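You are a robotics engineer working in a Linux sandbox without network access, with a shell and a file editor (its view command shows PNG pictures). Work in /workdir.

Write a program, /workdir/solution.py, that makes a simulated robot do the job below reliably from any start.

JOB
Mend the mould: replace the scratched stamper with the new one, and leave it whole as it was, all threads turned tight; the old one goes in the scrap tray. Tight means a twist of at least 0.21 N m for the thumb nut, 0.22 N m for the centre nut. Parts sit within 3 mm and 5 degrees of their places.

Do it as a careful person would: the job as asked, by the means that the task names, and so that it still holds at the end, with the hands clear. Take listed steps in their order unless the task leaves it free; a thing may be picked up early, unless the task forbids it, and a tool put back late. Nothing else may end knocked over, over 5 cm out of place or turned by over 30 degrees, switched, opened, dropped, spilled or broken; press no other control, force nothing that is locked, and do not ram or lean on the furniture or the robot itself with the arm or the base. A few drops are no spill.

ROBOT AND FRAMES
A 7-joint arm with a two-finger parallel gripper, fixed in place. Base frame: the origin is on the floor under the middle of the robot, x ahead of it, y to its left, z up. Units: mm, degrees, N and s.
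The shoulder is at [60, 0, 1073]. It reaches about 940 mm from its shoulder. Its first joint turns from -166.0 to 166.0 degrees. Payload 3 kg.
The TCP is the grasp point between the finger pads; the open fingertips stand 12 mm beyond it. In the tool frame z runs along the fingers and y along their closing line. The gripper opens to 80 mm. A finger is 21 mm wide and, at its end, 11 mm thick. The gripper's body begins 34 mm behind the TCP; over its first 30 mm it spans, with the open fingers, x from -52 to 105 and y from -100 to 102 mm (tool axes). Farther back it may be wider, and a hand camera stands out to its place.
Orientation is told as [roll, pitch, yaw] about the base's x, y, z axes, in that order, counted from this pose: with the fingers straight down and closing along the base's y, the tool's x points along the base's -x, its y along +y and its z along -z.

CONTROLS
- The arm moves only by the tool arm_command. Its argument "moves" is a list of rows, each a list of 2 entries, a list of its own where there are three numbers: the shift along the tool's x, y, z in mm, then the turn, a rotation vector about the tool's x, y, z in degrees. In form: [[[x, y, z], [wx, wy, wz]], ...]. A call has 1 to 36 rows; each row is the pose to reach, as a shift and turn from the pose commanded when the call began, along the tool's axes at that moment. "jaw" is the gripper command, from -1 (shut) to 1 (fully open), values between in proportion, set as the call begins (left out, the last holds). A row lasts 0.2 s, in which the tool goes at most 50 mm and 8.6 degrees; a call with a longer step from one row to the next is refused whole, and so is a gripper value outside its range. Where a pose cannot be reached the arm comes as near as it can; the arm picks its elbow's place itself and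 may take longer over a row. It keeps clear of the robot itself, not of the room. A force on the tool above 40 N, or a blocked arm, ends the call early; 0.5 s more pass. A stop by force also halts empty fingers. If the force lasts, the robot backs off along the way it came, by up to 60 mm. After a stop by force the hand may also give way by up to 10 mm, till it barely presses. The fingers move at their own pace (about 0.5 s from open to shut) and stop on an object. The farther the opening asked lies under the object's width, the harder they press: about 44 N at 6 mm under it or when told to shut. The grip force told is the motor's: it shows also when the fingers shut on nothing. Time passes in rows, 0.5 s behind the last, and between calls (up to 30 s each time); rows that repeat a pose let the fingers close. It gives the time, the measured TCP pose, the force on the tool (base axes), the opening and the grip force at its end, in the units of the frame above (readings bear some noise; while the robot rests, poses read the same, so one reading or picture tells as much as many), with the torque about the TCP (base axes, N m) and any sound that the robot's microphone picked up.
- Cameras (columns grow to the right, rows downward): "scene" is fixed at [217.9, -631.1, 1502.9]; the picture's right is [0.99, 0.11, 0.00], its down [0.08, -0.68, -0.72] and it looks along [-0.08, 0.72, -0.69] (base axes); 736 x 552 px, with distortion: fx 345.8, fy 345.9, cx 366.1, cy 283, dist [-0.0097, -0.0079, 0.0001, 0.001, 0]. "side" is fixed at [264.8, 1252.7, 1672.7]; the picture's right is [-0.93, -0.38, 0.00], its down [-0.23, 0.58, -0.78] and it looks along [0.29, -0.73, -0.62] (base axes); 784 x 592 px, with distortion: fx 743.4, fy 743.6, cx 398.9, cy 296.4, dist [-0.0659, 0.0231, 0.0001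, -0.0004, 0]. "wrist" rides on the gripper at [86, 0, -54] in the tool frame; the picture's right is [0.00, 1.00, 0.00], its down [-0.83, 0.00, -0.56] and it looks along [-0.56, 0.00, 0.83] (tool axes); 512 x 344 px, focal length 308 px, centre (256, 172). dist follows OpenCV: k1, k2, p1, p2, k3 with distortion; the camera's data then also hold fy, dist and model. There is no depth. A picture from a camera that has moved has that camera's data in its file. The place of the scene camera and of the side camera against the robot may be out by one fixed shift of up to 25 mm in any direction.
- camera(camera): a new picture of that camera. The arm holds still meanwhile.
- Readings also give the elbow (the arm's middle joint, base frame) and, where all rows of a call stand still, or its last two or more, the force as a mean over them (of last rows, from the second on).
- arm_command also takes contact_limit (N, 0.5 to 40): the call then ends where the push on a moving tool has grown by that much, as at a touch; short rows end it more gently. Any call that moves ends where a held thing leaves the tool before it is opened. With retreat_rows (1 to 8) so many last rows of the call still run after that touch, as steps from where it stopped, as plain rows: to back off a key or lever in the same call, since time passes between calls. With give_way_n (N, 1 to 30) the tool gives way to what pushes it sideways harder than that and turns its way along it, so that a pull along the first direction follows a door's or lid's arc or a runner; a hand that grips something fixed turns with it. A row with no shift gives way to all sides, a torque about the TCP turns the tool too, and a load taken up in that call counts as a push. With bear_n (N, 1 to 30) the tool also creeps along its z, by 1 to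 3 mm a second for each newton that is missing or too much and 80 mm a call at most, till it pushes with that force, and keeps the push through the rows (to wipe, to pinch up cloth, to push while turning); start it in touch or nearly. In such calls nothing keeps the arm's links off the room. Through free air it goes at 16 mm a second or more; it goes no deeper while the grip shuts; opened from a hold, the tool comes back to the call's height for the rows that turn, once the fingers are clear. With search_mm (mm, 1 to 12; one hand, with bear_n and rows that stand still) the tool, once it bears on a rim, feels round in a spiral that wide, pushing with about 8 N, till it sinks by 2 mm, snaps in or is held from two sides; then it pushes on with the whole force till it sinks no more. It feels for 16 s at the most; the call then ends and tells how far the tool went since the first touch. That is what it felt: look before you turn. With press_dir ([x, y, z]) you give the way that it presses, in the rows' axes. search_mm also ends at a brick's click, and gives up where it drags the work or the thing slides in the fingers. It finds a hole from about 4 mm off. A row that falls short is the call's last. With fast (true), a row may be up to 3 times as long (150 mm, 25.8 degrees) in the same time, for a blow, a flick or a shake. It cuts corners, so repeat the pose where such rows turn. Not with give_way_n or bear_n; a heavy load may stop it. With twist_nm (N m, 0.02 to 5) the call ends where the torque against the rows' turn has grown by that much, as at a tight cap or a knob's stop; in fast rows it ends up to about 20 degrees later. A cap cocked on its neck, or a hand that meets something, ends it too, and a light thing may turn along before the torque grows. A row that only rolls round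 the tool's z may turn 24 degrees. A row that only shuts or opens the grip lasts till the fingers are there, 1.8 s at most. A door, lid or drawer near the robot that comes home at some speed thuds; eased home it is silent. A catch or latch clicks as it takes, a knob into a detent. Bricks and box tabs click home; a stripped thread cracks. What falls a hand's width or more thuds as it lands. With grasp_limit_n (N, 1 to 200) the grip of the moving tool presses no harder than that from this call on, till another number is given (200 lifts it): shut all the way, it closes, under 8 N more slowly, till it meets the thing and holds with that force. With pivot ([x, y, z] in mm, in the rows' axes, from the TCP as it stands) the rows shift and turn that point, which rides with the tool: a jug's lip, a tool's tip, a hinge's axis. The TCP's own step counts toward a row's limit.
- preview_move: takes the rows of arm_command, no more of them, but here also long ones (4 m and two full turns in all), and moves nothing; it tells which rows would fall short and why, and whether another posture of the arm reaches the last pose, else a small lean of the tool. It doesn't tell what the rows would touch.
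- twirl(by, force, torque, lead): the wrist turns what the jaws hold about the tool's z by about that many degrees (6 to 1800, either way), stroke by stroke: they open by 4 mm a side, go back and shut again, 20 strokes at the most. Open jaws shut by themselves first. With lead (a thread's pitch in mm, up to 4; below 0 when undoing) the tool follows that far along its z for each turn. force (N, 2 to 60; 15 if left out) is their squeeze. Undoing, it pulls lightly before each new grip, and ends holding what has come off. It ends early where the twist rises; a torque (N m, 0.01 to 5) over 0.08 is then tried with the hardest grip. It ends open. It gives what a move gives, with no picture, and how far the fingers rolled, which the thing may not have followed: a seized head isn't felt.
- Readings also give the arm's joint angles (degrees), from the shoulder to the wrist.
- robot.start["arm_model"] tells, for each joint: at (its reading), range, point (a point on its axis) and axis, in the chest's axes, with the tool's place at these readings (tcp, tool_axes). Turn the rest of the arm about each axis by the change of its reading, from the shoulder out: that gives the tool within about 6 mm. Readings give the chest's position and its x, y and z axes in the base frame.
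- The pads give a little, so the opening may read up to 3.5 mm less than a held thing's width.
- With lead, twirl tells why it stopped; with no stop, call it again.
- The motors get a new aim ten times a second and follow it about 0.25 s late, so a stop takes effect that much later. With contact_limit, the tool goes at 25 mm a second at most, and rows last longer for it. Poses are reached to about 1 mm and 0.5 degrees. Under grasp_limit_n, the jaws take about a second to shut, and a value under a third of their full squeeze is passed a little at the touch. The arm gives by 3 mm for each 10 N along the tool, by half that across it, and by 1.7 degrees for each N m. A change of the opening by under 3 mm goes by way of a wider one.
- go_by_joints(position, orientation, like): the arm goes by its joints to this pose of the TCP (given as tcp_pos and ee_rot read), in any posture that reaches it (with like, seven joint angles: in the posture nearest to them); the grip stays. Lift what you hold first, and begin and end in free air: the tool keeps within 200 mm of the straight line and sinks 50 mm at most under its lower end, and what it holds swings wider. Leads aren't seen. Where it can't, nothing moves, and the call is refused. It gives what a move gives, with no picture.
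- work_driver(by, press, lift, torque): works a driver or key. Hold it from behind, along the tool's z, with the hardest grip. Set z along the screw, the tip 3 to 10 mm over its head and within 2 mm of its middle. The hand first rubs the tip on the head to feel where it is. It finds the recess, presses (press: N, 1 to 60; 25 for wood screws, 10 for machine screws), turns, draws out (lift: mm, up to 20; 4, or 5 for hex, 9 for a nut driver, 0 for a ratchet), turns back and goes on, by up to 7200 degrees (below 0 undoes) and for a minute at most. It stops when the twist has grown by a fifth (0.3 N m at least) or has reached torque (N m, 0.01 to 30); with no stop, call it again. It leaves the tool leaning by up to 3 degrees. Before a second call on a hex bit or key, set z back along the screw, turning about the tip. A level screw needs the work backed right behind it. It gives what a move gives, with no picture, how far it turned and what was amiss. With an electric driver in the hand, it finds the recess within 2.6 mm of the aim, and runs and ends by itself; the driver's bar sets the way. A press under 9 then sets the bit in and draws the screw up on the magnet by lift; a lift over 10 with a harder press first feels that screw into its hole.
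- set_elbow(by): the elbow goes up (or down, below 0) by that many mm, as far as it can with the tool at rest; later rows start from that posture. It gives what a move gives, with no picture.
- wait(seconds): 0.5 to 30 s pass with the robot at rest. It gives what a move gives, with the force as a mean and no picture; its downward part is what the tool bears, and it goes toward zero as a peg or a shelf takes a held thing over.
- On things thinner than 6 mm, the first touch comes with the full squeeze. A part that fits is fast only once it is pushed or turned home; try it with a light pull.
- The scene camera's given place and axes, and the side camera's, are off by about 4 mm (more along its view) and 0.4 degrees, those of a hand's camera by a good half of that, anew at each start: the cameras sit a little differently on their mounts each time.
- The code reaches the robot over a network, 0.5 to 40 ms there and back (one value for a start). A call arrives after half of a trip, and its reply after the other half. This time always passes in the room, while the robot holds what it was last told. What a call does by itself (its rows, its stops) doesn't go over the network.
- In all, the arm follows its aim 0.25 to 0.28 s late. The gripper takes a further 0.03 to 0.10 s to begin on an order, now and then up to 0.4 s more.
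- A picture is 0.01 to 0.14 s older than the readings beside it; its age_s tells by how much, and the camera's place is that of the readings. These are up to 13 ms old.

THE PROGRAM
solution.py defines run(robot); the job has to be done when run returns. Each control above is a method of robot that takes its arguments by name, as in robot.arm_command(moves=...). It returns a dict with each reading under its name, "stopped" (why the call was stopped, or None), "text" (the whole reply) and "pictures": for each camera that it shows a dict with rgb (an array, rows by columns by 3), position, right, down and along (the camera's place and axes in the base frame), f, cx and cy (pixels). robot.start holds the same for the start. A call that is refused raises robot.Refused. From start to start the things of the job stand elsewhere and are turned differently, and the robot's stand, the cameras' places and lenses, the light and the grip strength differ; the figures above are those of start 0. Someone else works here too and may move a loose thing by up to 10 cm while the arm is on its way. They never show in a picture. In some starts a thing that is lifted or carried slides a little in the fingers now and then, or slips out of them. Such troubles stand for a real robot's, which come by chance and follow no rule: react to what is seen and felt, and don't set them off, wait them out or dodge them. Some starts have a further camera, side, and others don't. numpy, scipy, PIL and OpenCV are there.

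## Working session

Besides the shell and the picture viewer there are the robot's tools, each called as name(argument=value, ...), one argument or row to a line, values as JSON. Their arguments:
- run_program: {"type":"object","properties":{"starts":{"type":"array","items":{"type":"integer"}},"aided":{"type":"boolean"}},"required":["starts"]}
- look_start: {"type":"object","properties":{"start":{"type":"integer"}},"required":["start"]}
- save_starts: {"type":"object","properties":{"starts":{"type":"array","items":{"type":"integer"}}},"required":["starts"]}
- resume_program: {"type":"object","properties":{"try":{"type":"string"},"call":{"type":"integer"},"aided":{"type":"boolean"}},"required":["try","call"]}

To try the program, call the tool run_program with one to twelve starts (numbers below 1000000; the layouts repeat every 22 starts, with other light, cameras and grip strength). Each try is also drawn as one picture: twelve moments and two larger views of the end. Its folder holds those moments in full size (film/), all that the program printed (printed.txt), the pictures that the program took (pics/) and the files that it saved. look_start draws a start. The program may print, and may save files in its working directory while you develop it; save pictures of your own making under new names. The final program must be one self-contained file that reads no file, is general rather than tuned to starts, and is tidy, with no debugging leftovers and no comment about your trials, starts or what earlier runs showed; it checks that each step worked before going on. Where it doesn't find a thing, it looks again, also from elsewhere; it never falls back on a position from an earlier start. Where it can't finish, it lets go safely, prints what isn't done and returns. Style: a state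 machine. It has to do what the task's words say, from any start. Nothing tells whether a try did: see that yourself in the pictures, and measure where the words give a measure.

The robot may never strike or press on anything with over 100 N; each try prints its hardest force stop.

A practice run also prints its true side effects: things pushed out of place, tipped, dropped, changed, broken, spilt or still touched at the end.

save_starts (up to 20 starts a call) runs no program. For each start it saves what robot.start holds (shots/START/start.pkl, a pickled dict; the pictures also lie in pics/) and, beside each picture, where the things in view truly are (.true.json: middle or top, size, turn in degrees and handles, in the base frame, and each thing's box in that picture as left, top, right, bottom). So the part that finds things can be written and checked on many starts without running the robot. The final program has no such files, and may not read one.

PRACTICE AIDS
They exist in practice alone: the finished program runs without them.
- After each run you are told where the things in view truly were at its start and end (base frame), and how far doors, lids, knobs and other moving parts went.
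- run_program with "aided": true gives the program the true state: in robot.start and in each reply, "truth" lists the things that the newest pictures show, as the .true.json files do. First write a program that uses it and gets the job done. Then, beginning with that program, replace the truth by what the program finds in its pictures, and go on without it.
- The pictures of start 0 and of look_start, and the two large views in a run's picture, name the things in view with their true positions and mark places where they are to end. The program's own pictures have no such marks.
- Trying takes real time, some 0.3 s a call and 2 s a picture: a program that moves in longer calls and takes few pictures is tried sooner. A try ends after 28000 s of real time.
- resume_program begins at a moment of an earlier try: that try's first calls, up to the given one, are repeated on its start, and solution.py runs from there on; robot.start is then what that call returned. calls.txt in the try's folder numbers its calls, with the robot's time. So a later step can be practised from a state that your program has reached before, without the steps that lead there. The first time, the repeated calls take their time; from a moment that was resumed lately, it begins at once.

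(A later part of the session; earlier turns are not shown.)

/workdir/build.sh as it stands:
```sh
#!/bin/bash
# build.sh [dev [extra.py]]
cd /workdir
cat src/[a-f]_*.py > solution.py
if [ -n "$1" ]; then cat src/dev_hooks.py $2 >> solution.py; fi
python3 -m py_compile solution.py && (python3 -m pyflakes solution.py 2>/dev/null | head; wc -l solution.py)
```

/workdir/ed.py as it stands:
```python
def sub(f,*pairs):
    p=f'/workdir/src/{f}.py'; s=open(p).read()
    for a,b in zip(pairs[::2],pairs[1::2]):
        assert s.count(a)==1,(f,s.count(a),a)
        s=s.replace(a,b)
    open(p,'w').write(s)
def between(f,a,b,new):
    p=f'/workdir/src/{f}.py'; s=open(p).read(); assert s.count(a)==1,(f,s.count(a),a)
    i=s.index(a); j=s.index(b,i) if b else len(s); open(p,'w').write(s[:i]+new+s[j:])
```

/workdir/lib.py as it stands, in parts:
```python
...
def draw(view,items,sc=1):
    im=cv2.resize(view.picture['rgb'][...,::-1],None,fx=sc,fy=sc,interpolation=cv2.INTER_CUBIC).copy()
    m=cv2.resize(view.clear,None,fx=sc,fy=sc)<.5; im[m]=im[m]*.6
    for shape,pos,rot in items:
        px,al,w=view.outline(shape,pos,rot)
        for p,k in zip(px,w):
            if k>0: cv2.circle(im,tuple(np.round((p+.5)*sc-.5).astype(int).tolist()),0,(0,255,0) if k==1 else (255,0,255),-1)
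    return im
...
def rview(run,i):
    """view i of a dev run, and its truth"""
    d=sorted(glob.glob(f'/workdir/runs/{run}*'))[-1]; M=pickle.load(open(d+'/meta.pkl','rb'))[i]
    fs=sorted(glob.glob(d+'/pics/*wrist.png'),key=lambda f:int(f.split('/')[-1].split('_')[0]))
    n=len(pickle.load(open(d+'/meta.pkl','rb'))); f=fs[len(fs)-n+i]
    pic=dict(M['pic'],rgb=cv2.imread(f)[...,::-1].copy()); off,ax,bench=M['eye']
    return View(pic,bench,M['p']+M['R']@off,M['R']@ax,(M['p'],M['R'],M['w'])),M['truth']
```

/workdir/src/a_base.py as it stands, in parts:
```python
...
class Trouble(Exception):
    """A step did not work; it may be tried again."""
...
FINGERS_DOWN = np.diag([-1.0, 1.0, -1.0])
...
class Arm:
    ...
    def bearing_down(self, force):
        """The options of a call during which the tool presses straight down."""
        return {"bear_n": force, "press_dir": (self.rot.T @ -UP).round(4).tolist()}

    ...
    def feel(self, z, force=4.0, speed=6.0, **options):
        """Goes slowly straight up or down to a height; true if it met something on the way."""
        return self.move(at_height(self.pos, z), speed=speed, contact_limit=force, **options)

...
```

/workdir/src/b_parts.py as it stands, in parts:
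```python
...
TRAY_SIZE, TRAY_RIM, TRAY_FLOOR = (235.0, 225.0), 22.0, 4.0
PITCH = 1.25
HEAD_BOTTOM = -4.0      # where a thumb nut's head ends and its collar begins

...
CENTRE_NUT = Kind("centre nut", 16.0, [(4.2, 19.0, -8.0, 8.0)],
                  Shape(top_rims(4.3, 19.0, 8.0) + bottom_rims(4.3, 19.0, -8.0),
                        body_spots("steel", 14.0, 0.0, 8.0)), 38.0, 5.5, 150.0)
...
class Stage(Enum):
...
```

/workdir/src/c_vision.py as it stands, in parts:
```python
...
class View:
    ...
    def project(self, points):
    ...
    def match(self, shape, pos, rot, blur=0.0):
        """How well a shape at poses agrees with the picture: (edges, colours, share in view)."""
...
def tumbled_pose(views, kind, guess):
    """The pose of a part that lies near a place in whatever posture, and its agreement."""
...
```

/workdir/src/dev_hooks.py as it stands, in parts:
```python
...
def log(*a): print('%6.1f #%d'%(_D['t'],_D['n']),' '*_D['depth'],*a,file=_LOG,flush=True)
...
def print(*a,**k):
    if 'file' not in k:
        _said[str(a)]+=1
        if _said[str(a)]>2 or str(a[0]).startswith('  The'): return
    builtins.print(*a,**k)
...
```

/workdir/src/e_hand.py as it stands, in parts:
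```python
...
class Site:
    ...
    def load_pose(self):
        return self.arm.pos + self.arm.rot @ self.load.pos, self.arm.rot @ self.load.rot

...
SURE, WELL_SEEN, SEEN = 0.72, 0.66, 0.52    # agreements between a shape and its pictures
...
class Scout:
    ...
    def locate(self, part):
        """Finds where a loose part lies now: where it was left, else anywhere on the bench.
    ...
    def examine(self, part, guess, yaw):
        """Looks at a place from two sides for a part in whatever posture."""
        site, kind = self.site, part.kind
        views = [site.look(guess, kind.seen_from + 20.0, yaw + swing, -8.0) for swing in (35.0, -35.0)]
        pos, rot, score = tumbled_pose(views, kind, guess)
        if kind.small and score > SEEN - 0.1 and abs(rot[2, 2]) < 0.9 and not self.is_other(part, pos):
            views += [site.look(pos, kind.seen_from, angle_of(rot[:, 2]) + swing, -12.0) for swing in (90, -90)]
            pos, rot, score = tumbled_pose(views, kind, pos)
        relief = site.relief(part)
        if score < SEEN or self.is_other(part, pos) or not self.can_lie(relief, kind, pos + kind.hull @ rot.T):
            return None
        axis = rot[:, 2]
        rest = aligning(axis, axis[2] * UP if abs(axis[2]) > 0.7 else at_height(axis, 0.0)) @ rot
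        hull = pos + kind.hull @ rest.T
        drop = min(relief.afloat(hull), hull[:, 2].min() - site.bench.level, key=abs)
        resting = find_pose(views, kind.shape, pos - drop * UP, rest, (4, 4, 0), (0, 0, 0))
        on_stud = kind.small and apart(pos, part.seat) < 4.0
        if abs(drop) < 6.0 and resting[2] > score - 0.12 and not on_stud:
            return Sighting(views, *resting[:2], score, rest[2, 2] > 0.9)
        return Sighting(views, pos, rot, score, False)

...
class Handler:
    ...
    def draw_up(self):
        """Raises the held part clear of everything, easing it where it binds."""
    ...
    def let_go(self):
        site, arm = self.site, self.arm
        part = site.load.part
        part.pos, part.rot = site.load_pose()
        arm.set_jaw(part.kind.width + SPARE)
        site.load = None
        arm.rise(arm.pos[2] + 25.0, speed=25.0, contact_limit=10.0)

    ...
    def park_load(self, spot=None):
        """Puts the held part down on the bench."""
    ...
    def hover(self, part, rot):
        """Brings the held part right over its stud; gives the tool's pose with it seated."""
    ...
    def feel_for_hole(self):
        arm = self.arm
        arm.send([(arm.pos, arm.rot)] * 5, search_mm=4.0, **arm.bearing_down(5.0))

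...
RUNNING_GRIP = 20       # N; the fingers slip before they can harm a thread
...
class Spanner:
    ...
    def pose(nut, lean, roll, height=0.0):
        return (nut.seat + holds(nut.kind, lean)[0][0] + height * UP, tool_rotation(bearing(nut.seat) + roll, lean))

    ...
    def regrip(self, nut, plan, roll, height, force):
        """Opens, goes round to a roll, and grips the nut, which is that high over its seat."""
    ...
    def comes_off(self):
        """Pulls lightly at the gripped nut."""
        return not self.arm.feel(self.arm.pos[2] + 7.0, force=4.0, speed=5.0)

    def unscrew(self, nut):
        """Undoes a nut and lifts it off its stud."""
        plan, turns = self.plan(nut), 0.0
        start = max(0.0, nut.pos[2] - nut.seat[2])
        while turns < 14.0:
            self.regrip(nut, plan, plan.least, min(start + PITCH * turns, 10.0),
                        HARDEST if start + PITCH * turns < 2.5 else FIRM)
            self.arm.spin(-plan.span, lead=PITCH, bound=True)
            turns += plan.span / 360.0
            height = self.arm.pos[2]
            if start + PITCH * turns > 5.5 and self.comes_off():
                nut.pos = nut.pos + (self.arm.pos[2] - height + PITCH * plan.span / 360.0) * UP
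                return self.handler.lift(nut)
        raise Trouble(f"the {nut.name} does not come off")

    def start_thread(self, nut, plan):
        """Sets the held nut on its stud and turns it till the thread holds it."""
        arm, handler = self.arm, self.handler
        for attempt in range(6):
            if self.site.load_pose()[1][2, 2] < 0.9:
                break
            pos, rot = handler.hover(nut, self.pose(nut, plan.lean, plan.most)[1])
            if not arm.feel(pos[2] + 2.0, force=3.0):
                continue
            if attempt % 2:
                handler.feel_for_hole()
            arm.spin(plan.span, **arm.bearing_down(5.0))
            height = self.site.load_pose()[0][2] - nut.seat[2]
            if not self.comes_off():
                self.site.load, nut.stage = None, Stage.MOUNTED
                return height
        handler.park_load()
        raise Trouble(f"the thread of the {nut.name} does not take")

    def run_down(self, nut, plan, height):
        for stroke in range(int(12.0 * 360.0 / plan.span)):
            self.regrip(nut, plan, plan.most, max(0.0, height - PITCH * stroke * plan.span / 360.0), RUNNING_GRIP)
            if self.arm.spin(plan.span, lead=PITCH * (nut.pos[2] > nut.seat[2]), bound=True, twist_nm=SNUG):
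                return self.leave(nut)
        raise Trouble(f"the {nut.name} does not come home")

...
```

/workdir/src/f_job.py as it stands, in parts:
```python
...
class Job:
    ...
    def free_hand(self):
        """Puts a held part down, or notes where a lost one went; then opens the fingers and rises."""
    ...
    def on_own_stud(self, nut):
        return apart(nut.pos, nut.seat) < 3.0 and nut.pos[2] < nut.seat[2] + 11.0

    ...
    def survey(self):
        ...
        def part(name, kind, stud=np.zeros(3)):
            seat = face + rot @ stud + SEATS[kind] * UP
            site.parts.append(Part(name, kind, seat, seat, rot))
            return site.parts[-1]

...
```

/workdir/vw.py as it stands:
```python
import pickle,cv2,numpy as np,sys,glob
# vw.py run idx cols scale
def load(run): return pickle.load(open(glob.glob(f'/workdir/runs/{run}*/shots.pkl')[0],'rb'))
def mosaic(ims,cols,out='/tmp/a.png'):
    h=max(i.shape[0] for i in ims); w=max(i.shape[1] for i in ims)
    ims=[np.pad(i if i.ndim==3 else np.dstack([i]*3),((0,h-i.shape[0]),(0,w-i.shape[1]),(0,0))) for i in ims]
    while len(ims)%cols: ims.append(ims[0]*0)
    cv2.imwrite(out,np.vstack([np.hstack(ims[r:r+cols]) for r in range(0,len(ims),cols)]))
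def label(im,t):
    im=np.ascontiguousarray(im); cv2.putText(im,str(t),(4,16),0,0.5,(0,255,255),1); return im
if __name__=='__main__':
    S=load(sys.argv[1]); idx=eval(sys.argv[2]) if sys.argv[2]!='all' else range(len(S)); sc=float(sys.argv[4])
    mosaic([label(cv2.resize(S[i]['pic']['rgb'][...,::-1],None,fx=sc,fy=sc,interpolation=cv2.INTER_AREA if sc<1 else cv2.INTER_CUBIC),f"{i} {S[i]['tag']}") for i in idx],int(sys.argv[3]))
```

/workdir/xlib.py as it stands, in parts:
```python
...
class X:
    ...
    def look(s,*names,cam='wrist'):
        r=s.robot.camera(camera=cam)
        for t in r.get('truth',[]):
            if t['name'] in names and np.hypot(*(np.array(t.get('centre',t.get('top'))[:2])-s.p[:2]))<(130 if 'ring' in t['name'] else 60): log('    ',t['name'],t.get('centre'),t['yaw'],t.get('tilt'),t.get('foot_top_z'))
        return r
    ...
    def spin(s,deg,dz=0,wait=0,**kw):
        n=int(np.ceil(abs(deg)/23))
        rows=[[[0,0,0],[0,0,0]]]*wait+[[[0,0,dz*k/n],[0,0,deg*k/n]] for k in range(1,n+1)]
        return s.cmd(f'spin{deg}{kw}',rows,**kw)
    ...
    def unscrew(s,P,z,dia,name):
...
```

```bash
cd /workdir; awk '{n=substr($2,2)+0} (n>=691 && n<=700) || (n>=831 && n<=843)|| (n>=848 && n<=851)' runs/030_start54/log.txt | grep '\. \|< hover' | sed 's/  */ /g' | cut -c1-250; echo; grep -h '< start_thread' runs/02[6-9]*/log.txt runs/030*/log.txt | awk '{print $NF}' | sort -n | awk '{printf "%s ",$1}' | cut -c1-900
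```

```text
1148.0 #691 . 2 [ 0.2 0. 7. -0. 0. 0. ] {'contact_limit': 5.0} -> [569.2, 501.0, 825.8] [0.0, -0.1, -130.8] F [0.1, 0.3, -1.1] T [0.01, 0.01, 0.01] w 36.4 30.4 
1148.0 #691 < hover ([569.9 501.2 808.1] yaw-131/0) 
1150.6 #692 . 14 [ 0. 0. 16. -0. 0. -0.] {'contact_limit': 3.0} -> [570.0, 501.3, 817.8] [0.0, -0.1, -130.8] F [-1.3, 0.2, -0.8] T [0.0, 0.0, -0.01] w 36.4 30.5 stopped in row 10: CONTACT
1154.5 #693 . 13 [ 0. 0. 0. -0. -0. 280.] {'bear_n': 5.0} -> [567.8, 499.7, 806.2] [-0.1, -0.1, -50.7] F [-5.7, -3.3, 1.8] T [0.02, 0.04, -0.03] w 36.4 30.6 
1156.4 #694 . 7 [-0. -0. -7. 0. 0. -0.] {'contact_limit': 4.0} -> [567.4, 499.6, 807.6] [-0.4, -0.1, -51.0] F [-3.4, -3.8, 0.0] T [-0.05, 0.06, 0.01] w 36.4 30.2 stopped in row 7: CONTACT
1158.1 #695 . 3 [0. 0. 0. 0. 0. 0.] {'jaw': 0.25} -> [567.3, 499.6, 807.4] [-0.6, -0.1, -51.0] F [-0.46, -0.1, -0.28] m T [0.03, 0.03, 0.0] w 50.6 0.1 
1158.9 #696 . 1 [-0.6 0.3 1. -0.1 0.1 0. ] -> [570.9, 501.6, 807.7] [0.2, 0.3, -50.5] F [-0.2, -0.5, 0.1] T [-0.01, -0.03, -0.01] w 50.6 0.0 
1162.0 #697 . 13 [ 0. 0. 0. -0. 0. -280.1] -> [571.9, 501.2, 808.3] [0.2, 0.1, -129.7] F [0.3, 0.5, -0.4] T [-0.02, 0.03, -0.02] w 50.6 0.1 
1162.7 #698 . 1 [-2.3 -0.7 1.1 -0. -0.1 0.3] -> [569.4, 499.4, 806.2] [0.1, 0.1, -130.4] F [0.2, 0.3, 0.0] T [-0.02, -0.02, 0.01] w 50.6 0.1 
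1164.5 #699 . 3 [0. 0. 0. 0. 0. 0.] {'jaw': -1.0, 'grasp_limit_n': 20} -> [569.0, 499.8, 805.8] [0.0, 0.1, -130.8] F [0.1, -0.26, -0.09] m T [0.03, -0.04, 0.01] w 37.7 19.3 
1167.6 #700 . 13 [ 0. 0. 0. 0. 0. 280.] {'twist_nm': 0.12} -> [569.5, 499.6, 806.3] [-0.2, 0.1, -50.6] F [0.1, -0.1, 0.1] T [0.06, -0.03, -0.02] w 37.7 19.8 
1395.9 #831 . 2 [ 0.1 0.1 7.2 0. 0. -0. ] {'contact_limit': 5.0} -> [568.9, 500.7, 829.2] [0.2, -0.2, -130.5] F [0.2, -0.8, -1.8] T [-0.02, 0.04, -0.05] w 37.3 30.6 
1395.9 #831 < hover ([568.3 499.4 811.9] yaw-131/0) 
1399.2 #832 . 14 [ 0. -0. 16. 0. 0. -0.] {'contact_limit': 3.0} -> [569.5, 499.2, 813.8] [0.2, -0.2, -130.5] F [0.5, -0.3, -1.4] T [0.0, 0.0, 0.0] w 37.3 30.5 
1400.2 #833 . 2 [ -0. 0. -23.2 0. 0. 0. ] -> [568.7, 498.8, 836.7] [0.2, -0.2, -130.5] F [-0.1, 0.0, -0.5] T [0.05, -0.01, 0.01] w 37.3 30.3 
1401.0 #834 . 1 [-0.1 -0.1 -0. 0. 0. 0. ] -> [568.6, 499.0, 836.6] [0.2, -0.2, -130.5] F [0.4, 0.3, -1.6] T [0.02, 0.01, 0.03] w 37.3 29.7 
1401.0 #835 fit [ 0.1 -0. -0. ] tilt 0.0 score 0.68
1401.0 #835 fit [-0.4 0. 1.1] tilt 2.7 score 0.80
1402.5 #836 . 2 [ 0.4 -0. 6.2 0. 2.7 0. ] {'contact_limit': 5.0} -> [567.2, 499.3, 831.0] [-0.4, 2.9, -130.5] F [-0.1, -0.6, -1.2] T [-0.03, -0.01, 0.0] w 37.3 30.4 
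1402.5 #837 fit [ 0.1 -0. 0. ] tilt 0.0 score 0.73
1402.5 #837 fit [ 0.2 -0. -0.1] tilt 0.2 score 0.73
1402.5 #837 < measure_load _ centre nut in hand [-0.8 0. 11.9] tilt 0.0 yaw -0.0 ERR [ 0.4 0.5 -0.9] true tilt 177 yaw -66.0
1403.8 #838 . 1 [-0. 0.1 -0. -0. -0. -0. ] {'contact_limit': 5.0} -> [567.1, 499.4, 830.9] [-0.2, 2.8, -130.4] F [-0.1, -0.2, -2.6] T [0.03, 0.0, 0.03] w 37.3 30.4 
1403.8 #838 < hover ([568.5 499.6 813. ] yaw-131/3) 
1406.4 #839 . 14 [-0.8 0. 16. 0. 0. 0. ] {'contact_limit': 3.0} -> [567.6, 499.8, 819.7] [-0.2, 2.8, -130.4] F [-1.2, 0.3, -1.5] T [0.01, 0.02, 0.02] w 37.3 30.6 stopped in row 10: CONTACT
1413.4 #840 . 5 [0. 0. 0. 0. 0. 0.] {'search_mm': 4.0, 'bear_n': 5.0} -> [567.4, 500.0, 812.6] [0.2, 2.9, -131.1] F [0.04, 0.07, 2.91] m T [0.0, 0.0, 0.05] w 37.1 29.5 the tool went since the first touch: [-1.0, 0.4, -0.7] / stopped in row 5: it sank
1420.9 #841 . 35 [ 0. 0. 0. -14.2 -1. 279.6] {'bear_n': 5.0} -> [567.2, 500.4, 807.4] [0.1, 2.8, -51.4] F [0.2, -0.4, 2.8] T [0.02, -0.05, -0.05] w 37.1 30.1 
1422.9 #842 . 7 [ 0.3 0. -7. 0. 0. 0. ] {'contact_limit': 4.0} -> [568.5, 500.2, 812.5] [0.1, 2.8, -51.2] F [0.0, -0.1, -0.9] T [0.01, -0.01, 0.02] w 37.1 30.5 
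1424.5 #843 . 5 [ 1.2 0. -24.7 0. 0. 0. ] -> [567.9, 500.2, 836.6] [0.1, 2.8, -51.2] F [0.1, -0.8, -1.8] T [0.0, -0.02, 0.0] w 37.1 30.5 
1435.6 #848 . 3 [ 0.8 0.1 11. 0. -0. 0. ] {'contact_limit': 5.0} -> [568.2, 500.3, 827.6] [0.1, 2.7, -130.3] F [0.3, 0.3, -1.0] T [-0.03, -0.01, 0.0] w 36.9 28.9 
1435.6 #848 < hover ([569.4 500.6 809.1] yaw-130/3) 
1438.4 #849 . 14 [-0.8 -0. 16.1 0. 0. -0. ] {'contact_limit': 3.0} -> [568.7, 500.4, 818.2] [0.1, 2.7, -130.3] F [-1.0, -0.1, -0.5] T [-0.07, -0.01, 0.02] w 36.9 29.1 stopped in row 11: CONTACT
1445.9 #850 . 35 [ 0. 0. 0. -13.2 -0.1 279.7] {'bear_n': 5.0} -> [569.2, 500.0, 805.9] [0.0, 2.7, -50.6] F [-3.4, -6.3, 3.9] T [0.03, -0.01, 0.0] w 36.7 27.1 
1447.9 #851 . 7 [ 0.3 0. -7. 0. 0. 0. ] {'contact_limit': 4.0} -> [568.6, 500.0, 812.1] [-0.3, 2.6, -50.7] F [-0.4, -4.4, -2.8] T [-0.06, -0.03, -0.01] w 36.7 27.5 

-2.39 -1.99 -1.92 -1.65 -0.82 1.62 4.89 5.42 5.52 5.57 5.65 5.7 5.85 5.92 6.0 6.02 6.05 6.06 6.06 6.07 6.09 6.09 6.12 6.2 6.2 6.2 6.22 6.26 6.32 6.32 6.34 6.36 6.38 6.41 6.42 6.46 6.46 6.47 6.53 6.54 6.6 6.61 6.61 6.61 6.64 6.67 6.69 6.69 6.73 6.73 6.77 6.78 6.78 6.8 6.82 6.83 6.83 6.83 6.83 6.83 6.84 6.84 6.86 6.88 6.91 6.91 6.93 6.95 6.96 6.96 6.97 7.01 7.06 7.07 7.09 7.09 7.1 7.12 7.14 7.15 7.15 7.18 7.2 7.21 7.23 7.23 7.25 7.27 7.29 7.31 7.31 7.35 7.38 7.39 7.39 7.4 7.4 7.44 7.48 7.51 7.55 7.55 7.57 7.6 7.6 7.61 7.61 7.61 7.67 7.75 7.76 7.88 7.96 7.96 7.99 7.99 8.05 8.06 8.12 8.13 8.2 8.29 8.32 8.35 8.39 8.43 8.52 8.7 8.95 
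```

```bash
cd /workdir; cat > e.py <<'E'
from ed import *
A,B,C,D,H,J='a_base b_parts c_vision d_bench e_hand f_job'.split()
between(H,'''    def start_thread(self, nut, plan):''','''    def run_down(self''','''    def start_thread(self, nut, plan):
        """Sets the held nut on its stud and turns it till the thread holds it.

        A nut that sinks past the thread's start is the wrong way up; it is put down to be turned over.
        """
        site, arm, handler = self.site, self.arm, self.handler
        for attempt in range(6):
            if site.load_pose()[1][2, 2] < 0.9:
                break
            pos, _ = handler.hover(nut, self.pose(nut, plan.lean, plan.most)[1])
            if arm.feel(pos[2] + 2.0, force=3.0):
                if attempt % 2:
                    handler.feel_for_hole()
                arm.spin(plan.span, **arm.bearing_down(5.0))
            height = site.load_pose()[0][2] - nut.seat[2]
            if height < 0.4 * THREAD_LENGTH and handler.draw_up():
                site.load.rot = site.load.rot @ FINGERS_DOWN
            elif not self.comes_off():
                site.load, nut.stage = None, Stage.MOUNTED
                return height
        handler.park_load()
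        raise Trouble(f"the thread of the {nut.name} does not take")

''')
sub(B,'PITCH = 1.25\n','PITCH, THREAD_LENGTH = 1.25, 7.5\n')
sub(H,'''        """Undoes a nut and lifts it off its stud."""
        plan, turns = self.plan(nut), 0.0
        start = max(0.0, nut.pos[2] - nut.seat[2])
''','''        """Undoes a nut and lifts it off its stud; one that fell on to it is first turned into its thread."""
        plan, turns = self.plan(nut), 0.0
        start = max(0.0, nut.pos[2] - nut.seat[2])
        if start > 0.5 * THREAD_LENGTH:
            self.regrip(nut, plan, plan.most, start, RUNNING_GRIP)
            self.arm.spin(plan.span, **self.arm.bearing_down(3.0))
''',
'''            if start + PITCH * turns > 5.5 and self.comes_off():''','''            if start + PITCH * turns > THREAD_LENGTH - 2.0 and self.comes_off():''',
'''        relief = site.relief(part)
        if score < SEEN or self.is_other''','''        if kind is CENTRE_NUT and rot[:, 2] @ part.rot[:, 2] < 0.0:
            rot = rot @ FINGERS_DOWN    # its two faces look alike, so it is taken to have turned least
        relief = site.relief(part)
        if score < SEEN or self.is_other''')
E
python3 e.py; cat > dev6.py <<'E'

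def DEV(job):
    site,arm,h,sp=job.site,job.arm,job.handler,job.spanner
    job.survey()
    def attempt(f,*a):
        for _ in range(12):
            try: return f(*a)
            except job.troubles as t: print('T',t); job.free_hand()
    for nut in (job.thumb_nuts[2],job.centre_nut):
        job.at_work=nut
        sp.unscrew(nut)
        for k in range(3):
            try:
                if not site.load: break
                plan=sp.plan(nut); h.hover(nut,sp.pose(nut,plan.lean,plan.most)[1])
                log('DROP'); h.let_go(); nut.lost=True
                job.scout.locate(nut); t=_D['t']
                if not job.on_own_stud(nut): print('missed'); break
                sp.unscrew(nut); print(nut.name,'off again after',round(_D['t']-t))
            except job.troubles as t: print('T',t); job.free_hand(); break
        if site.load and nut is job.centre_nut: site.load.rot=site.load.rot@FINGERS_DOWN
        if site.load: attempt(h.park_load)
        attempt(job.take_off,nut)
    nut=job.centre_nut; job.scout.locate(nut)
    for lean in (0,30): site.look(nut.pos,130.,lean=lean)
    log('FLIPPED'); attempt(job.screw_on,nut); attempt(job.tighten,nut); print(nut.stage)
E
./build.sh dev dev6.py
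```

```text
2257 solution.py
```

run_program(
  starts=[57,61,50,54],
  aided=true,
)

```text
start 57: the program ran to its end; ended at 20162 s after 4603 calls; force stops 0; side effects: none; picture: runs/031_start57/film.png
truly, at the start (base frame, mm): stamper middle [569.0, 157.0, 746.0], turned 103.0 degrees; clamp ring middle [618.0, 400.0, 786.0], turned -90.0 degrees; thick washer middle [722.0, 400.0, 795.0], turned -90.0 degrees; thick washer middle [566.0, 490.0, 795.0], turned -90.0 degrees; thick washer middle [566.0, 310.0, 795.0], turned -90.0 degrees; thumb nut middle [722.0, 400.0, 807.0], turned -90.0 degrees; thumb nut middle [566.0, 490.0, 807.0], turned -90.0 degrees; thumb nut middle [566.0, 310.0, 807.0], turned -90.0 degrees; centre nut middle [618.0, 400.0, 801.0], turned -90.0 degrees; scratched stamper middle [618.0, 400.0, 786.0], turned -90.0 degrees; scrap tray top [820.0, 135.0, 744.0], turned -90.0 degrees
truly, at the end (base frame, mm): stamper middle [569.0, 157.0, 746.0], turned 103.0 degrees; clamp ring middle [618.0, 400.0, 786.0], turned -90.0 degrees; thick washer middle [722.0, 400.0, 795.0], turned -90.0 degrees; thick washer middle [566.0, 490.0, 795.0], turned -90.0 degrees; thick washer middle [566.0, 310.0, 795.0], turned -90.0 degrees; thumb nut middle [722.0, 400.0, 807.0], turned -90.0 degrees; thumb nut middle [566.0, 490.0, 807.0], turned -90.0 degrees; thumb nut middle [526.0, 607.0, 748.0], turned -69.0 degrees; centre nut middle [790.0, -102.0, 758.0], turned -8.0 degrees; scratched stamper middle [618.0, 400.0, 786.0], turned -90.0 degrees; scrap tray top [820.0, 136.0, 744.0], turned -90.0 degrees; scrap tray middle [820.0, 136.0, 751.0], turned -90.0 degrees; leaflet middle [967.0, 528.0, 873.0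], turned -80.0 degrees
thumb nut 3 off again after 28
thumb nut 3 off again after 28
centre nut off again after 38
centre nut off again after 28
centre nut off again after 40
T the thread of the centre nut does not take
T the fingers hold 0 mm in place of 38 mm
T the centre nut lies where the fingers cannot get at it
T the centre nut lies where the fingers cannot get at it
T the fingers hold 0 mm in place of 38 mm
T the fingers hold 7 mm in place of 38 mm
T the fingers hold 7 mm in place of 38 mm
T the fingers hold 8 mm in place of 38 mm
T the fingers hold 8 mm in place of 38 mm
Stage.LOOSE

start 61: the program ran to its end; ended at 17701 s after 4041 calls; force stops 0; side effects: none; picture: runs/031_start61/film.png
truly, at the start (base frame, mm): stamper middle [448.0, 103.0, 746.0], turned 50.0 degrees; clamp ring middle [518.0, 350.0, 786.0], turned -90.0 degrees; thick washer middle [622.0, 350.0, 795.0], turned -90.0 degrees; thick washer middle [466.0, 440.0, 795.0], turned -90.0 degrees; thick washer middle [466.0, 260.0, 795.0], turned -90.0 degrees; thumb nut middle [622.0, 350.0, 807.0], turned -90.0 degrees; thumb nut middle [466.0, 440.0, 807.0], turned -90.0 degrees; thumb nut middle [466.0, 260.0, 807.0], turned -90.0 degrees; centre nut middle [518.0, 350.0, 801.0], turned -90.0 degrees; scratched stamper middle [518.0, 350.0, 786.0], turned -90.0 degrees; scrap tray top [720.0, 85.0, 744.0], turned -90.0 degrees
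truly, at the end (base frame, mm): stamper middle [447.0, 99.0, 746.0], turned 50.0 degrees; clamp ring middle [518.0, 350.0, 786.0], turned -90.0 degrees; thick washer middle [622.0, 350.0, 795.0], turned -90.0 degrees; thick washer middle [466.0, 440.0, 795.0], turned -90.0 degrees; thick washer middle [465.0, 260.0, 795.0], turned -91.0 degrees; thumb nut middle [622.0, 350.0, 807.0], turned -90.0 degrees; thumb nut middle [466.0, 440.0, 807.0], turned -84.0 degrees; thumb nut middle [545.0, -20.0, 748.0], turned 58.0 degrees; centre nut middle [518.0, 350.0, 801.0], turned 143.0 degrees; scratched stamper middle [518.0, 350.0, 786.0], turned -90.0 degrees; scrap tray top [720.0, 85.0, 744.0], turned -90.0 degrees; scrap tray middle [720.0, 85.0, 751.0], turned -90.0 degrees; leaflet middle [848.0, 489.0, 873.0], turned -90.0 degrees
thumb nut 3 off again after 28
missed
centre nut off again after 28
centre nut off again after 28
T the thread of the centre nut does not take
T the fingers hold 0 mm in place of 38 mm
T the fingers hold 0 mm in place of 38 mm
T the fingers hold 31 mm in place of 38 mm
T a pose was out of reach
Stage.TIGHT

start 50: the program did not end by itself; ended at 21875 s after 4901 calls; force stops 1, the hardest at 42 N; side effects: none; picture: runs/031_start50/film.png
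truly, at the start (base frame, mm): stamper middle [496.0, 336.0, 746.0], turned 138.0 degrees; clamp ring middle [568.0, 550.0, 786.0], turned -90.0 degrees; thick washer middle [672.0, 550.0, 795.0], turned -90.0 degrees; thick washer middle [516.0, 640.0, 795.0], turned -90.0 degrees; thick washer middle [516.0, 460.0, 795.0], turned -90.0 degrees; thumb nut middle [672.0, 550.0, 807.0], turned -90.0 degrees; thumb nut middle [516.0, 640.0, 807.0], turned -90.0 degrees; thumb nut middle [516.0, 460.0, 807.0], turned -90.0 degrees; centre nut middle [568.0, 550.0, 801.0], turned -90.0 degrees; scratched stamper middle [568.0, 550.0, 786.0], turned -90.0 degrees; scrap tray top [770.0, 285.0, 744.0], turned -90.0 degrees
truly, at the end (base frame, mm): stamper middle [496.0, 336.0, 746.0], turned 138.0 degrees; clamp ring middle [568.0, 550.0, 786.0], turned -90.0 degrees; thick washer middle [672.0, 550.0, 795.0], turned -90.0 degrees; thick washer middle [516.0, 640.0, 795.0], turned -90.0 degrees; thick washer middle [516.0, 460.0, 795.0], turned -90.0 degrees; thumb nut middle [672.0, 550.0, 807.0], turned -90.0 degrees; thumb nut middle [516.0, 640.0, 807.0], turned -90.0 degrees; thumb nut middle [609.0, 253.0, 748.0], turned -5.0 degrees; centre nut middle [728.0, 99.0, 759.0], turned -142.0 degrees; scratched stamper middle [568.0, 550.0, 786.0], turned -90.0 degrees; scrap tray top [770.0, 285.0, 744.0], turned -90.0 degrees; scrap tray middle [770.0, 285.0, 751.0], turned -90.0 degrees; leaflet middle [832.0, 757.0, 873.0], turned -83.0 degrees
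thumb nut 3 off again after 28
thumb nut 3 off again after 42
thumb nut 3 off again after 40
centre nut off again after 28
centre nut off again after 31
centre nut off again after 28
T the centre nut lies where the fingers cannot get at it
T the centre nut lies where the fingers cannot get at it
T the fingers hold 0 mm in place of 38 mm
T the arm was stopped: stopped in row 23: the force on the tool passed its limit at 42 N (the readings are from after the stop); the commanded pose is now the measured one

start 54: the program ran to its end; ended at 20999 s after 4851 calls; force stops 2, the hardest at 42 N; side effects: none; picture: runs/031_start54/film.png
truly, at the start (base frame, mm): stamper middle [483.0, 286.0, 746.0], turned -5.0 degrees; clamp ring middle [568.0, 500.0, 786.0], turned -90.0 degrees; thick washer middle [672.0, 500.0, 795.0], turned -90.0 degrees; thick washer middle [516.0, 590.0, 795.0], turned -90.0 degrees; thick washer middle [516.0, 410.0, 795.0], turned -90.0 degrees; thumb nut middle [672.0, 500.0, 807.0], turned -90.0 degrees; thumb nut middle [516.0, 590.0, 807.0], turned -90.0 degrees; thumb nut middle [516.0, 410.0, 807.0], turned -90.0 degrees; centre nut middle [568.0, 500.0, 801.0], turned -90.0 degrees; scratched stamper middle [568.0, 500.0, 786.0], turned -90.0 degrees; scrap tray top [770.0, 235.0, 744.0], turned -90.0 degrees
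truly, at the end (base frame, mm): stamper middle [483.0, 286.0, 746.0], turned -5.0 degrees; clamp ring middle [568.0, 500.0, 786.0], turned -90.0 degrees; thick washer middle [672.0, 500.0, 795.0], turned -90.0 degrees; thick washer middle [516.0, 590.0, 795.0], turned -90.0 degrees; thick washer middle [516.0, 410.0, 795.0], turned -90.0 degrees; thumb nut middle [672.0, 500.0, 807.0], turned -90.0 degrees; thumb nut middle [516.0, 590.0, 807.0], turned -90.0 degrees; thumb nut middle [609.0, 212.0, 748.0], turned 72.0 degrees; centre nut middle [772.0, 23.0, 748.0], turned 162.0 degrees; scratched stamper middle [568.0, 500.0, 786.0], turned -90.0 degrees; scrap tray top [770.0, 235.0, 744.0], turned -90.0 degrees; leaflet middle [877.0, 644.0, 873.0], turned -103.0 degrees; scrap tray middle [770.0, 235.0, 751.0], turned -90.0 degrees
thumb nut 3 off again after 28
thumb nut 3 off again after 28
thumb nut 3 off again after 29
centre nut off again after 39
centre nut off again after 40
centre nut off again after 28
T the thread of the centre nut does not take
T the fingers hold 32 mm in place of 38 mm
T the thread of the centre nut does not take
T a pose was out of reach
T the arm was stopped: stopped in row 23: the force on the tool passed its limit at 42 N (the readings are from after the stop); the commanded pose is now the measured one
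T the centre nut lies where the fingers cannot get at it
T the fingers hold 0 mm in place of 38 mm
T the centre nut lies where the fingers cannot get at it
T the fingers hold 0 mm in place of 38 mm
T the part has slipped out of the fingers
T the arm was stopped: stopped in row 1: the force on the tool passed its limit at 40 N (the readings are from after the stop); the commanded pose is now the measured one
T the fingers hold 7 mm in place of 38 mm
T the fingers hold 7 mm in place of 38 mm
Stage.LOOSE
```

```bash
cd /workdir; for s in 57 61; do echo == $s; grep 'DROP\|FLIPPED\|!!\|< examine\|< locate\|> take\|> drag_out\|> lower\|< lower F\|< start_thread' runs/031_start$s/log.txt | tac | sed '/DROP/q' | tac | sed 's/  */ /g' | cut -d' ' -f2- | cut -c1-150 | head -46; done
```

```text
== 57
520.8 #282 DROP
535.2 #290 < examine True [617.1 400.6 807.8] tilt 3.7 score 0.81 flat False ERR [-0.9 0.6 -0.2] true tilt 0 yaw -88.0
535.2 #290 < locate [617.1 400.6 807.8] tilt 3.7 yaw 0.0 flat False ERR [-0.9 0.6 -0.2] true tilt 0 yaw -88.0
587.2 #314 > lower [785.4 -70.2 762. ] yaw-94/50
605.7 #326 < examine True [788.6 -58.7 747.2] tilt 180.0 score 0.80 flat False ERR [-0.4 0.3 -0.8] true tilt 0 yaw -145.0
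605.7 #326 < locate [788.6 -58.7 747.2] tilt 180.0 yaw 180.0 flat False ERR [-0.4 0.3 -0.8] true tilt 0 yaw -145.0
605.7 #326 > take centre nut [788.6 -58.7 755.2] yaw38/26 50.0
626.9 #335 > lower [784.7 -64.2 762.3] yaw-97/50
645.3 #347 < examine False
690.7 #355 < examine False
738.2 #364 < examine False
782.8 #374 < examine True [704.3 -0.7 757.9] tilt 90.0 score 0.58 flat False ERR [-0.7 0.3 -1.1] true tilt 90 yaw 29.0
821.5 #383 < examine False
868.9 #391 < examine False
915.7 #401 < examine False
964.3 #410 < examine False
993.8 #414 < examine False
#424 < examine True [704.6 -0.1 757.9] tilt 90.0 score 0.53 flat False ERR [-0.4 0.9 -1.1] true tilt 90 yaw 29.0
#432 < examine False
#440 < examine False
#450 < examine False
#460 < examine False
#466 < examine False
#470 < examine False
#478 < examine False
#484 < examine True [564.9 153.2 758.7] tilt 160.9 score 0.57 flat False ERR [-140.1 154.2 -0.3] true tilt 90 yaw 29.0
#492 < examine False
#496 < examine False
#506 < examine False
#514 < examine False
#518 < examine False
#528 < examine False
#538 < examine False
#546 < examine False
#554 < examine False
#564 < examine False
#572 < examine False
#580 < examine False
#590 < examine False
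#596 < examine False
#604 < examine False
#612 < examine True [609.3 333.9 799.1] tilt 90.0 score 0.52 flat False ERR [-95.7 334.9 40.1] true tilt 90 yaw 29.0
#622 < examine False
#630 < examine False
#638 < examine False
#644 < examine False
== 61
575.5 #269 DROP
589.6 #277 < examine True [517.2 350. 808. ] tilt 0.3 score 0.85 flat False ERR [-0.8 -0. -0. ] true tilt 0 yaw -3.0
589.6 #277 < locate [517.2 350. 808. ] tilt 0.3 yaw 0.0 flat False ERR [-0.8 -0. -0. ] true tilt 0 yaw -3.0
624.6 #294 > lower [618.9 547.6 768.3] yaw-212/50
644.1 #306 < examine True [630.8 539.2 747.3] tilt 180.0 score 0.80 flat False ERR [-0.2 -0.8 -0.7] true tilt 0 yaw -77.0
644.1 #306 < locate [630.8 539.2 747.3] tilt 180.0 yaw -180.0 flat False ERR [-0.2 -0.8 -0.7] true tilt 0 yaw -77.0
644.1 #306 > take centre nut [630.8 539.2 758.3] yaw-45/26 50.0
665.6 #314 > lower [601.8 558.4 762.4] yaw-210/50
702.0 #330 < examine True [605.7 556.6 758.3] tilt 90.0 score 0.52 flat False ERR [ 0.7 -0.4 -0.7] true tilt 90 yaw 60.0
746.9 #338 < examine False
790.9 #347 < examine False
840.8 #357 < examine True [606.1 556.9 758.5] tilt 90.9 score 0.61 flat False ERR [ 1.1 -0.1 -0.5] true tilt 90 yaw 60.0
890.8 #365 < examine True [500.2 411.4 794.6] tilt 76.6 score 0.53 flat False ERR [-104.8 -145.6 35.6] true tilt 90 yaw 60.0
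941.9 #373 < examine False
969.6 #379 < examine False
#387 < examine False
#395 < examine True [756. 562.3 758.3] tilt 90.0 score 0.58 flat False ERR [151. 5.3 -0.7] true tilt 90 yaw 60.0
#405 < examine False
#413 < examine False
#423 < examine False
#431 < examine False
#443 < examine False
#451 < examine False
#459 < examine False
#469 < examine False
#477 < examine False
#485 < examine False
#495 < examine True [473.4 411.3 799.4] tilt 105.9 score 0.57 flat False ERR [-131.6 -145.7 40.4] true tilt 90 yaw 60.0
#503 < examine False
#511 < examine False
#522 < examine False
#530 < examine False
#540 < examine False
#548 < examine False
#556 < examine False
#567 < examine False
#571 < examine False
#580 < examine False
#591 < examine False
#599 < examine False
#609 < examine True [ 834. -265.1 768.1] tilt 102.9 score 0.57 flat False ERR [ 229. -822.1 9.1] true tilt 90 yaw 60.0
#618 < examine False
#630 < examine False
#641 < examine True [ 718.6 -267. 773.8] tilt 104.7 score 0.58 flat False ERR [ 113.6 -824. 14.8] true tilt 90 yaw 60.0
#649 < examine False
#660 < examine False
```

```bash
cd /workdir; for s in 57 61 50 54; do echo == $s; grep ' shot \|< examine' runs/031_start$s/log.txt | awk '/ shot /{s=s" "$NF; next} {n=split(s,a," "); if(/True/ && /true tilt (8[0-9]|9[0-9])/) print a[n-3],a[n-2],a[n-1],a[n],$0; s=""}' | sed 's/  */ /g' | awk '{l=$0; sub(/.*ERR \[/,"",l); split(l,e," "); if (e[1]*e[1]+e[2]*e[2]<100) print}' | cut -c1-170 | head -7; grep -A8 FLIPPED runs/031_start$s/log.txt | grep -m1 shot; done; ls runs/031_start57/pics | wc -l; tail -1 runs/031_start57/log.txt
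```

```text
== 57
66 67 68 69 782.8 #374 < examine True [704.3 -0.7 757.9] tilt 90.0 score 0.58 flat False ERR [-0.7 0.3 -1.1] true tilt 90 yaw 29.0
90 91 92 93 1035.9 #424 < examine True [704.6 -0.1 757.9] tilt 90.0 score 0.53 flat False ERR [-0.4 0.9 -1.1] true tilt 90 yaw 29.0
271 272 273 274 2722.0 #825 < examine True [ 789.5 -101.9 758.1] tilt 90.0 score 0.56 flat False ERR [-0.5 0.1 0.1] true tilt 90 yaw -8.0
714 715 716 717 7035.4 #1735 < examine True [ 789.9 -102.3 758.1] tilt 90.0 score 0.53 flat False ERR [-0.1 -0.3 0.1] true tilt 90 yaw -8.0
1507 1508 1509 1510 14976.4 #3373 < examine True [ 789.7 -101.5 758.1] tilt 90.0 score 0.54 flat False ERR [-0.3 0.5 0.1] true tilt 90 yaw -8.0
1953 1954 1955 1956 19126.7 #4307 < examine True [ 789.9 -102.1 758.1] tilt 90.0 score 0.56 flat False ERR [-0.1 -0.1 0.1] true tilt 90 yaw -8.0
2483.2 #745   shot 248
== 61
62 63 64 65 702.0 #330 < examine True [605.7 556.6 758.3] tilt 90.0 score 0.52 flat False ERR [ 0.7 -0.4 -0.7] true tilt 90 yaw 60.0
75 76 77 78 840.8 #357 < examine True [606.1 556.9 758.5] tilt 90.9 score 0.61 flat False ERR [ 1.1 -0.1 -0.5] true tilt 90 yaw 60.0
266 267 268 269 2704.8 #812 < examine True [471.9 -62.7 756.3] tilt 88.4 score 0.59 flat False ERR [-0.1 0.3 -1.7] true tilt 90 yaw 44.0
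279 280 281 282 2830.9 #839 < examine True [472.2 -62.8 758.1] tilt 90.0 score 0.53 flat False ERR [0.2 0.2 0.1] true tilt 90 yaw 44.0
560 561 562 563 5660.7 #1429 < examine True [470.5 -63. 758.1] tilt 90.0 score 0.53 flat False ERR [-1.5 0. 0.1] true tilt 90 yaw 44.0
619 620 621 622 6215.9 #1548 < examine True [472. -62.3 757.4] tilt 89.4 score 0.54 flat False ERR [-0. 0.7 -0.6] true tilt 90 yaw 44.0
681 682 683 684 6809.0 #1685 < examine True [471.9 -63.2 758.1] tilt 90.0 score 0.53 flat False ERR [-0.1 -0.2 0.1] true tilt 90 yaw 44.0
2536.6 #736   shot 252
== 50
56 57 58 59 683.0 #352 < examine True [727.2 99. 759.3] tilt 90.0 score 0.53 flat False ERR [-0.8 0. 0.3] true tilt 90 yaw -142.0
65 66 67 68 776.5 #371 < examine True [727.8 99. 759.3] tilt 90.0 score 0.60 flat False ERR [-0.2 0. 0.3] true tilt 90 yaw -142.0
87 88 89 90 1001.1 #416 < examine True [727.8 99.1 759.3] tilt 90.0 score 0.54 flat False ERR [-0.2 0.1 0.3] true tilt 90 yaw -142.0
284 285 286 287 2885.0 #815 < examine True [727.9 98.9 759.3] tilt 90.0 score 0.52 flat False ERR [-0.1 -0.1 0.3] true tilt 90 yaw -142.0
350 351 352 353 3565.3 #956 < examine True [728.5 99.1 759.3] tilt 90.0 score 0.54 flat False ERR [0.5 0.1 0.3] true tilt 90 yaw -142.0
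421 422 423 424 4285.4 #1115 < examine True [727.9 99.3 759.5] tilt 90.0 score 0.58 flat False ERR [-0.1 0.3 0.5] true tilt 90 yaw -142.0
1070 1071 1072 1073 10730.7 #2484 < examine True [727.5 98.7 759.5] tilt 90.0 score 0.53 flat False ERR [-0.5 -0.3 0.5] true tilt 90 yaw -142.0
== 54
56 57 58 59 685.1 #355 < examine True [717.9 48.2 759.7] tilt 90.0 score 0.56 flat False ERR [-0.1 0.2 0.7] true tilt 90 yaw 36.0
65 66 67 68 777.3 #376 < examine True [717.7 47.9 759.7] tilt 90.0 score 0.62 flat False ERR [-0.3 -0.1 0.7] true tilt 90 yaw 36.0
555 556 557 558 5595.8 #1437 < examine True [737. -4.2 759.9] tilt 90.0 score 0.53 flat False ERR [ 1. -1.2 0.9] true tilt 90 yaw 157.0
619 620 621 622 6230.8 #1613 < examine True [804.3 -0.9 759.9] tilt 90.0 score 0.56 flat False ERR [-0.7 0.1 0.9] true tilt 90 yaw 179.0
644 645 646 647 6479.4 #1666 < examine True [805.1 -0.2 760.5] tilt 93.4 score 0.56 flat False ERR [0.1 0.8 1.5] true tilt 90 yaw 179.0
670 671 672 673 6759.9 #1726 < examine True [806.2 -0.4 759.9] tilt 90.0 score 0.57 flat False ERR [1.2 0.6 0.9] true tilt 90 yaw 179.0
683 684 685 686 6890.0 #1754 < examine True [804.5 -0.9 759.9] tilt 90.0 score 0.52 flat False ERR [-0.5 0.1 0.9] true tilt 90 yaw 179.0
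2054.4 #663   shot 203
4110
20161.6 #4603  cpu 11905 MB 614
```

```bash
cd /workdir; cat > t15.py <<'E'
from lib import *
ims=[]
for run,idx,pos in (('031_start57',(66,67,68,69),[704.3,-.7,757.9]),('031_start50',(65,66,67,68),[727.8,99,759.3])):
    V=[rview(run,i)[0] for i in idx]
    p,R,s=tumbled_pose(V,CENTRE_NUT,np.array(pos)); print(p,s,[np.round(v.match(CENTRE_NUT.shape,p,R),2) for v in V])
    for v in V:
        c=v.project(p[None])[0].astype(int); im=draw(v,[(CENTRE_NUT.shape,p,R)],3); x,y=np.clip(c*3,[190,190],[1536-190,1032-190]); ims.append(im[y-190:y+190,x-190:x+190])
cv2.imwrite('/tmp/a.png',np.vstack([np.hstack(ims[:4]),np.hstack(ims[4:])]))
E
timeout 300 python3 t15.py
```

```text
[704.29  -0.7  757.48] 0.5774707238765778 [array([0.63, 0.89, 1.  ]), array([0.44, 0.51, 1.  ]), array([0.39, 1.  , 1.  ]), array([0.41, 0.54, 1.  ])]
[727.91  99.01 760.19] 0.5945950536696901 [array([0.49, 0.86, 1.  ]), array([0.53, 0.38, 1.  ]), array([0.59, 0.85, 1.  ]), array([0.4 , 0.92, 1.  ])]
```

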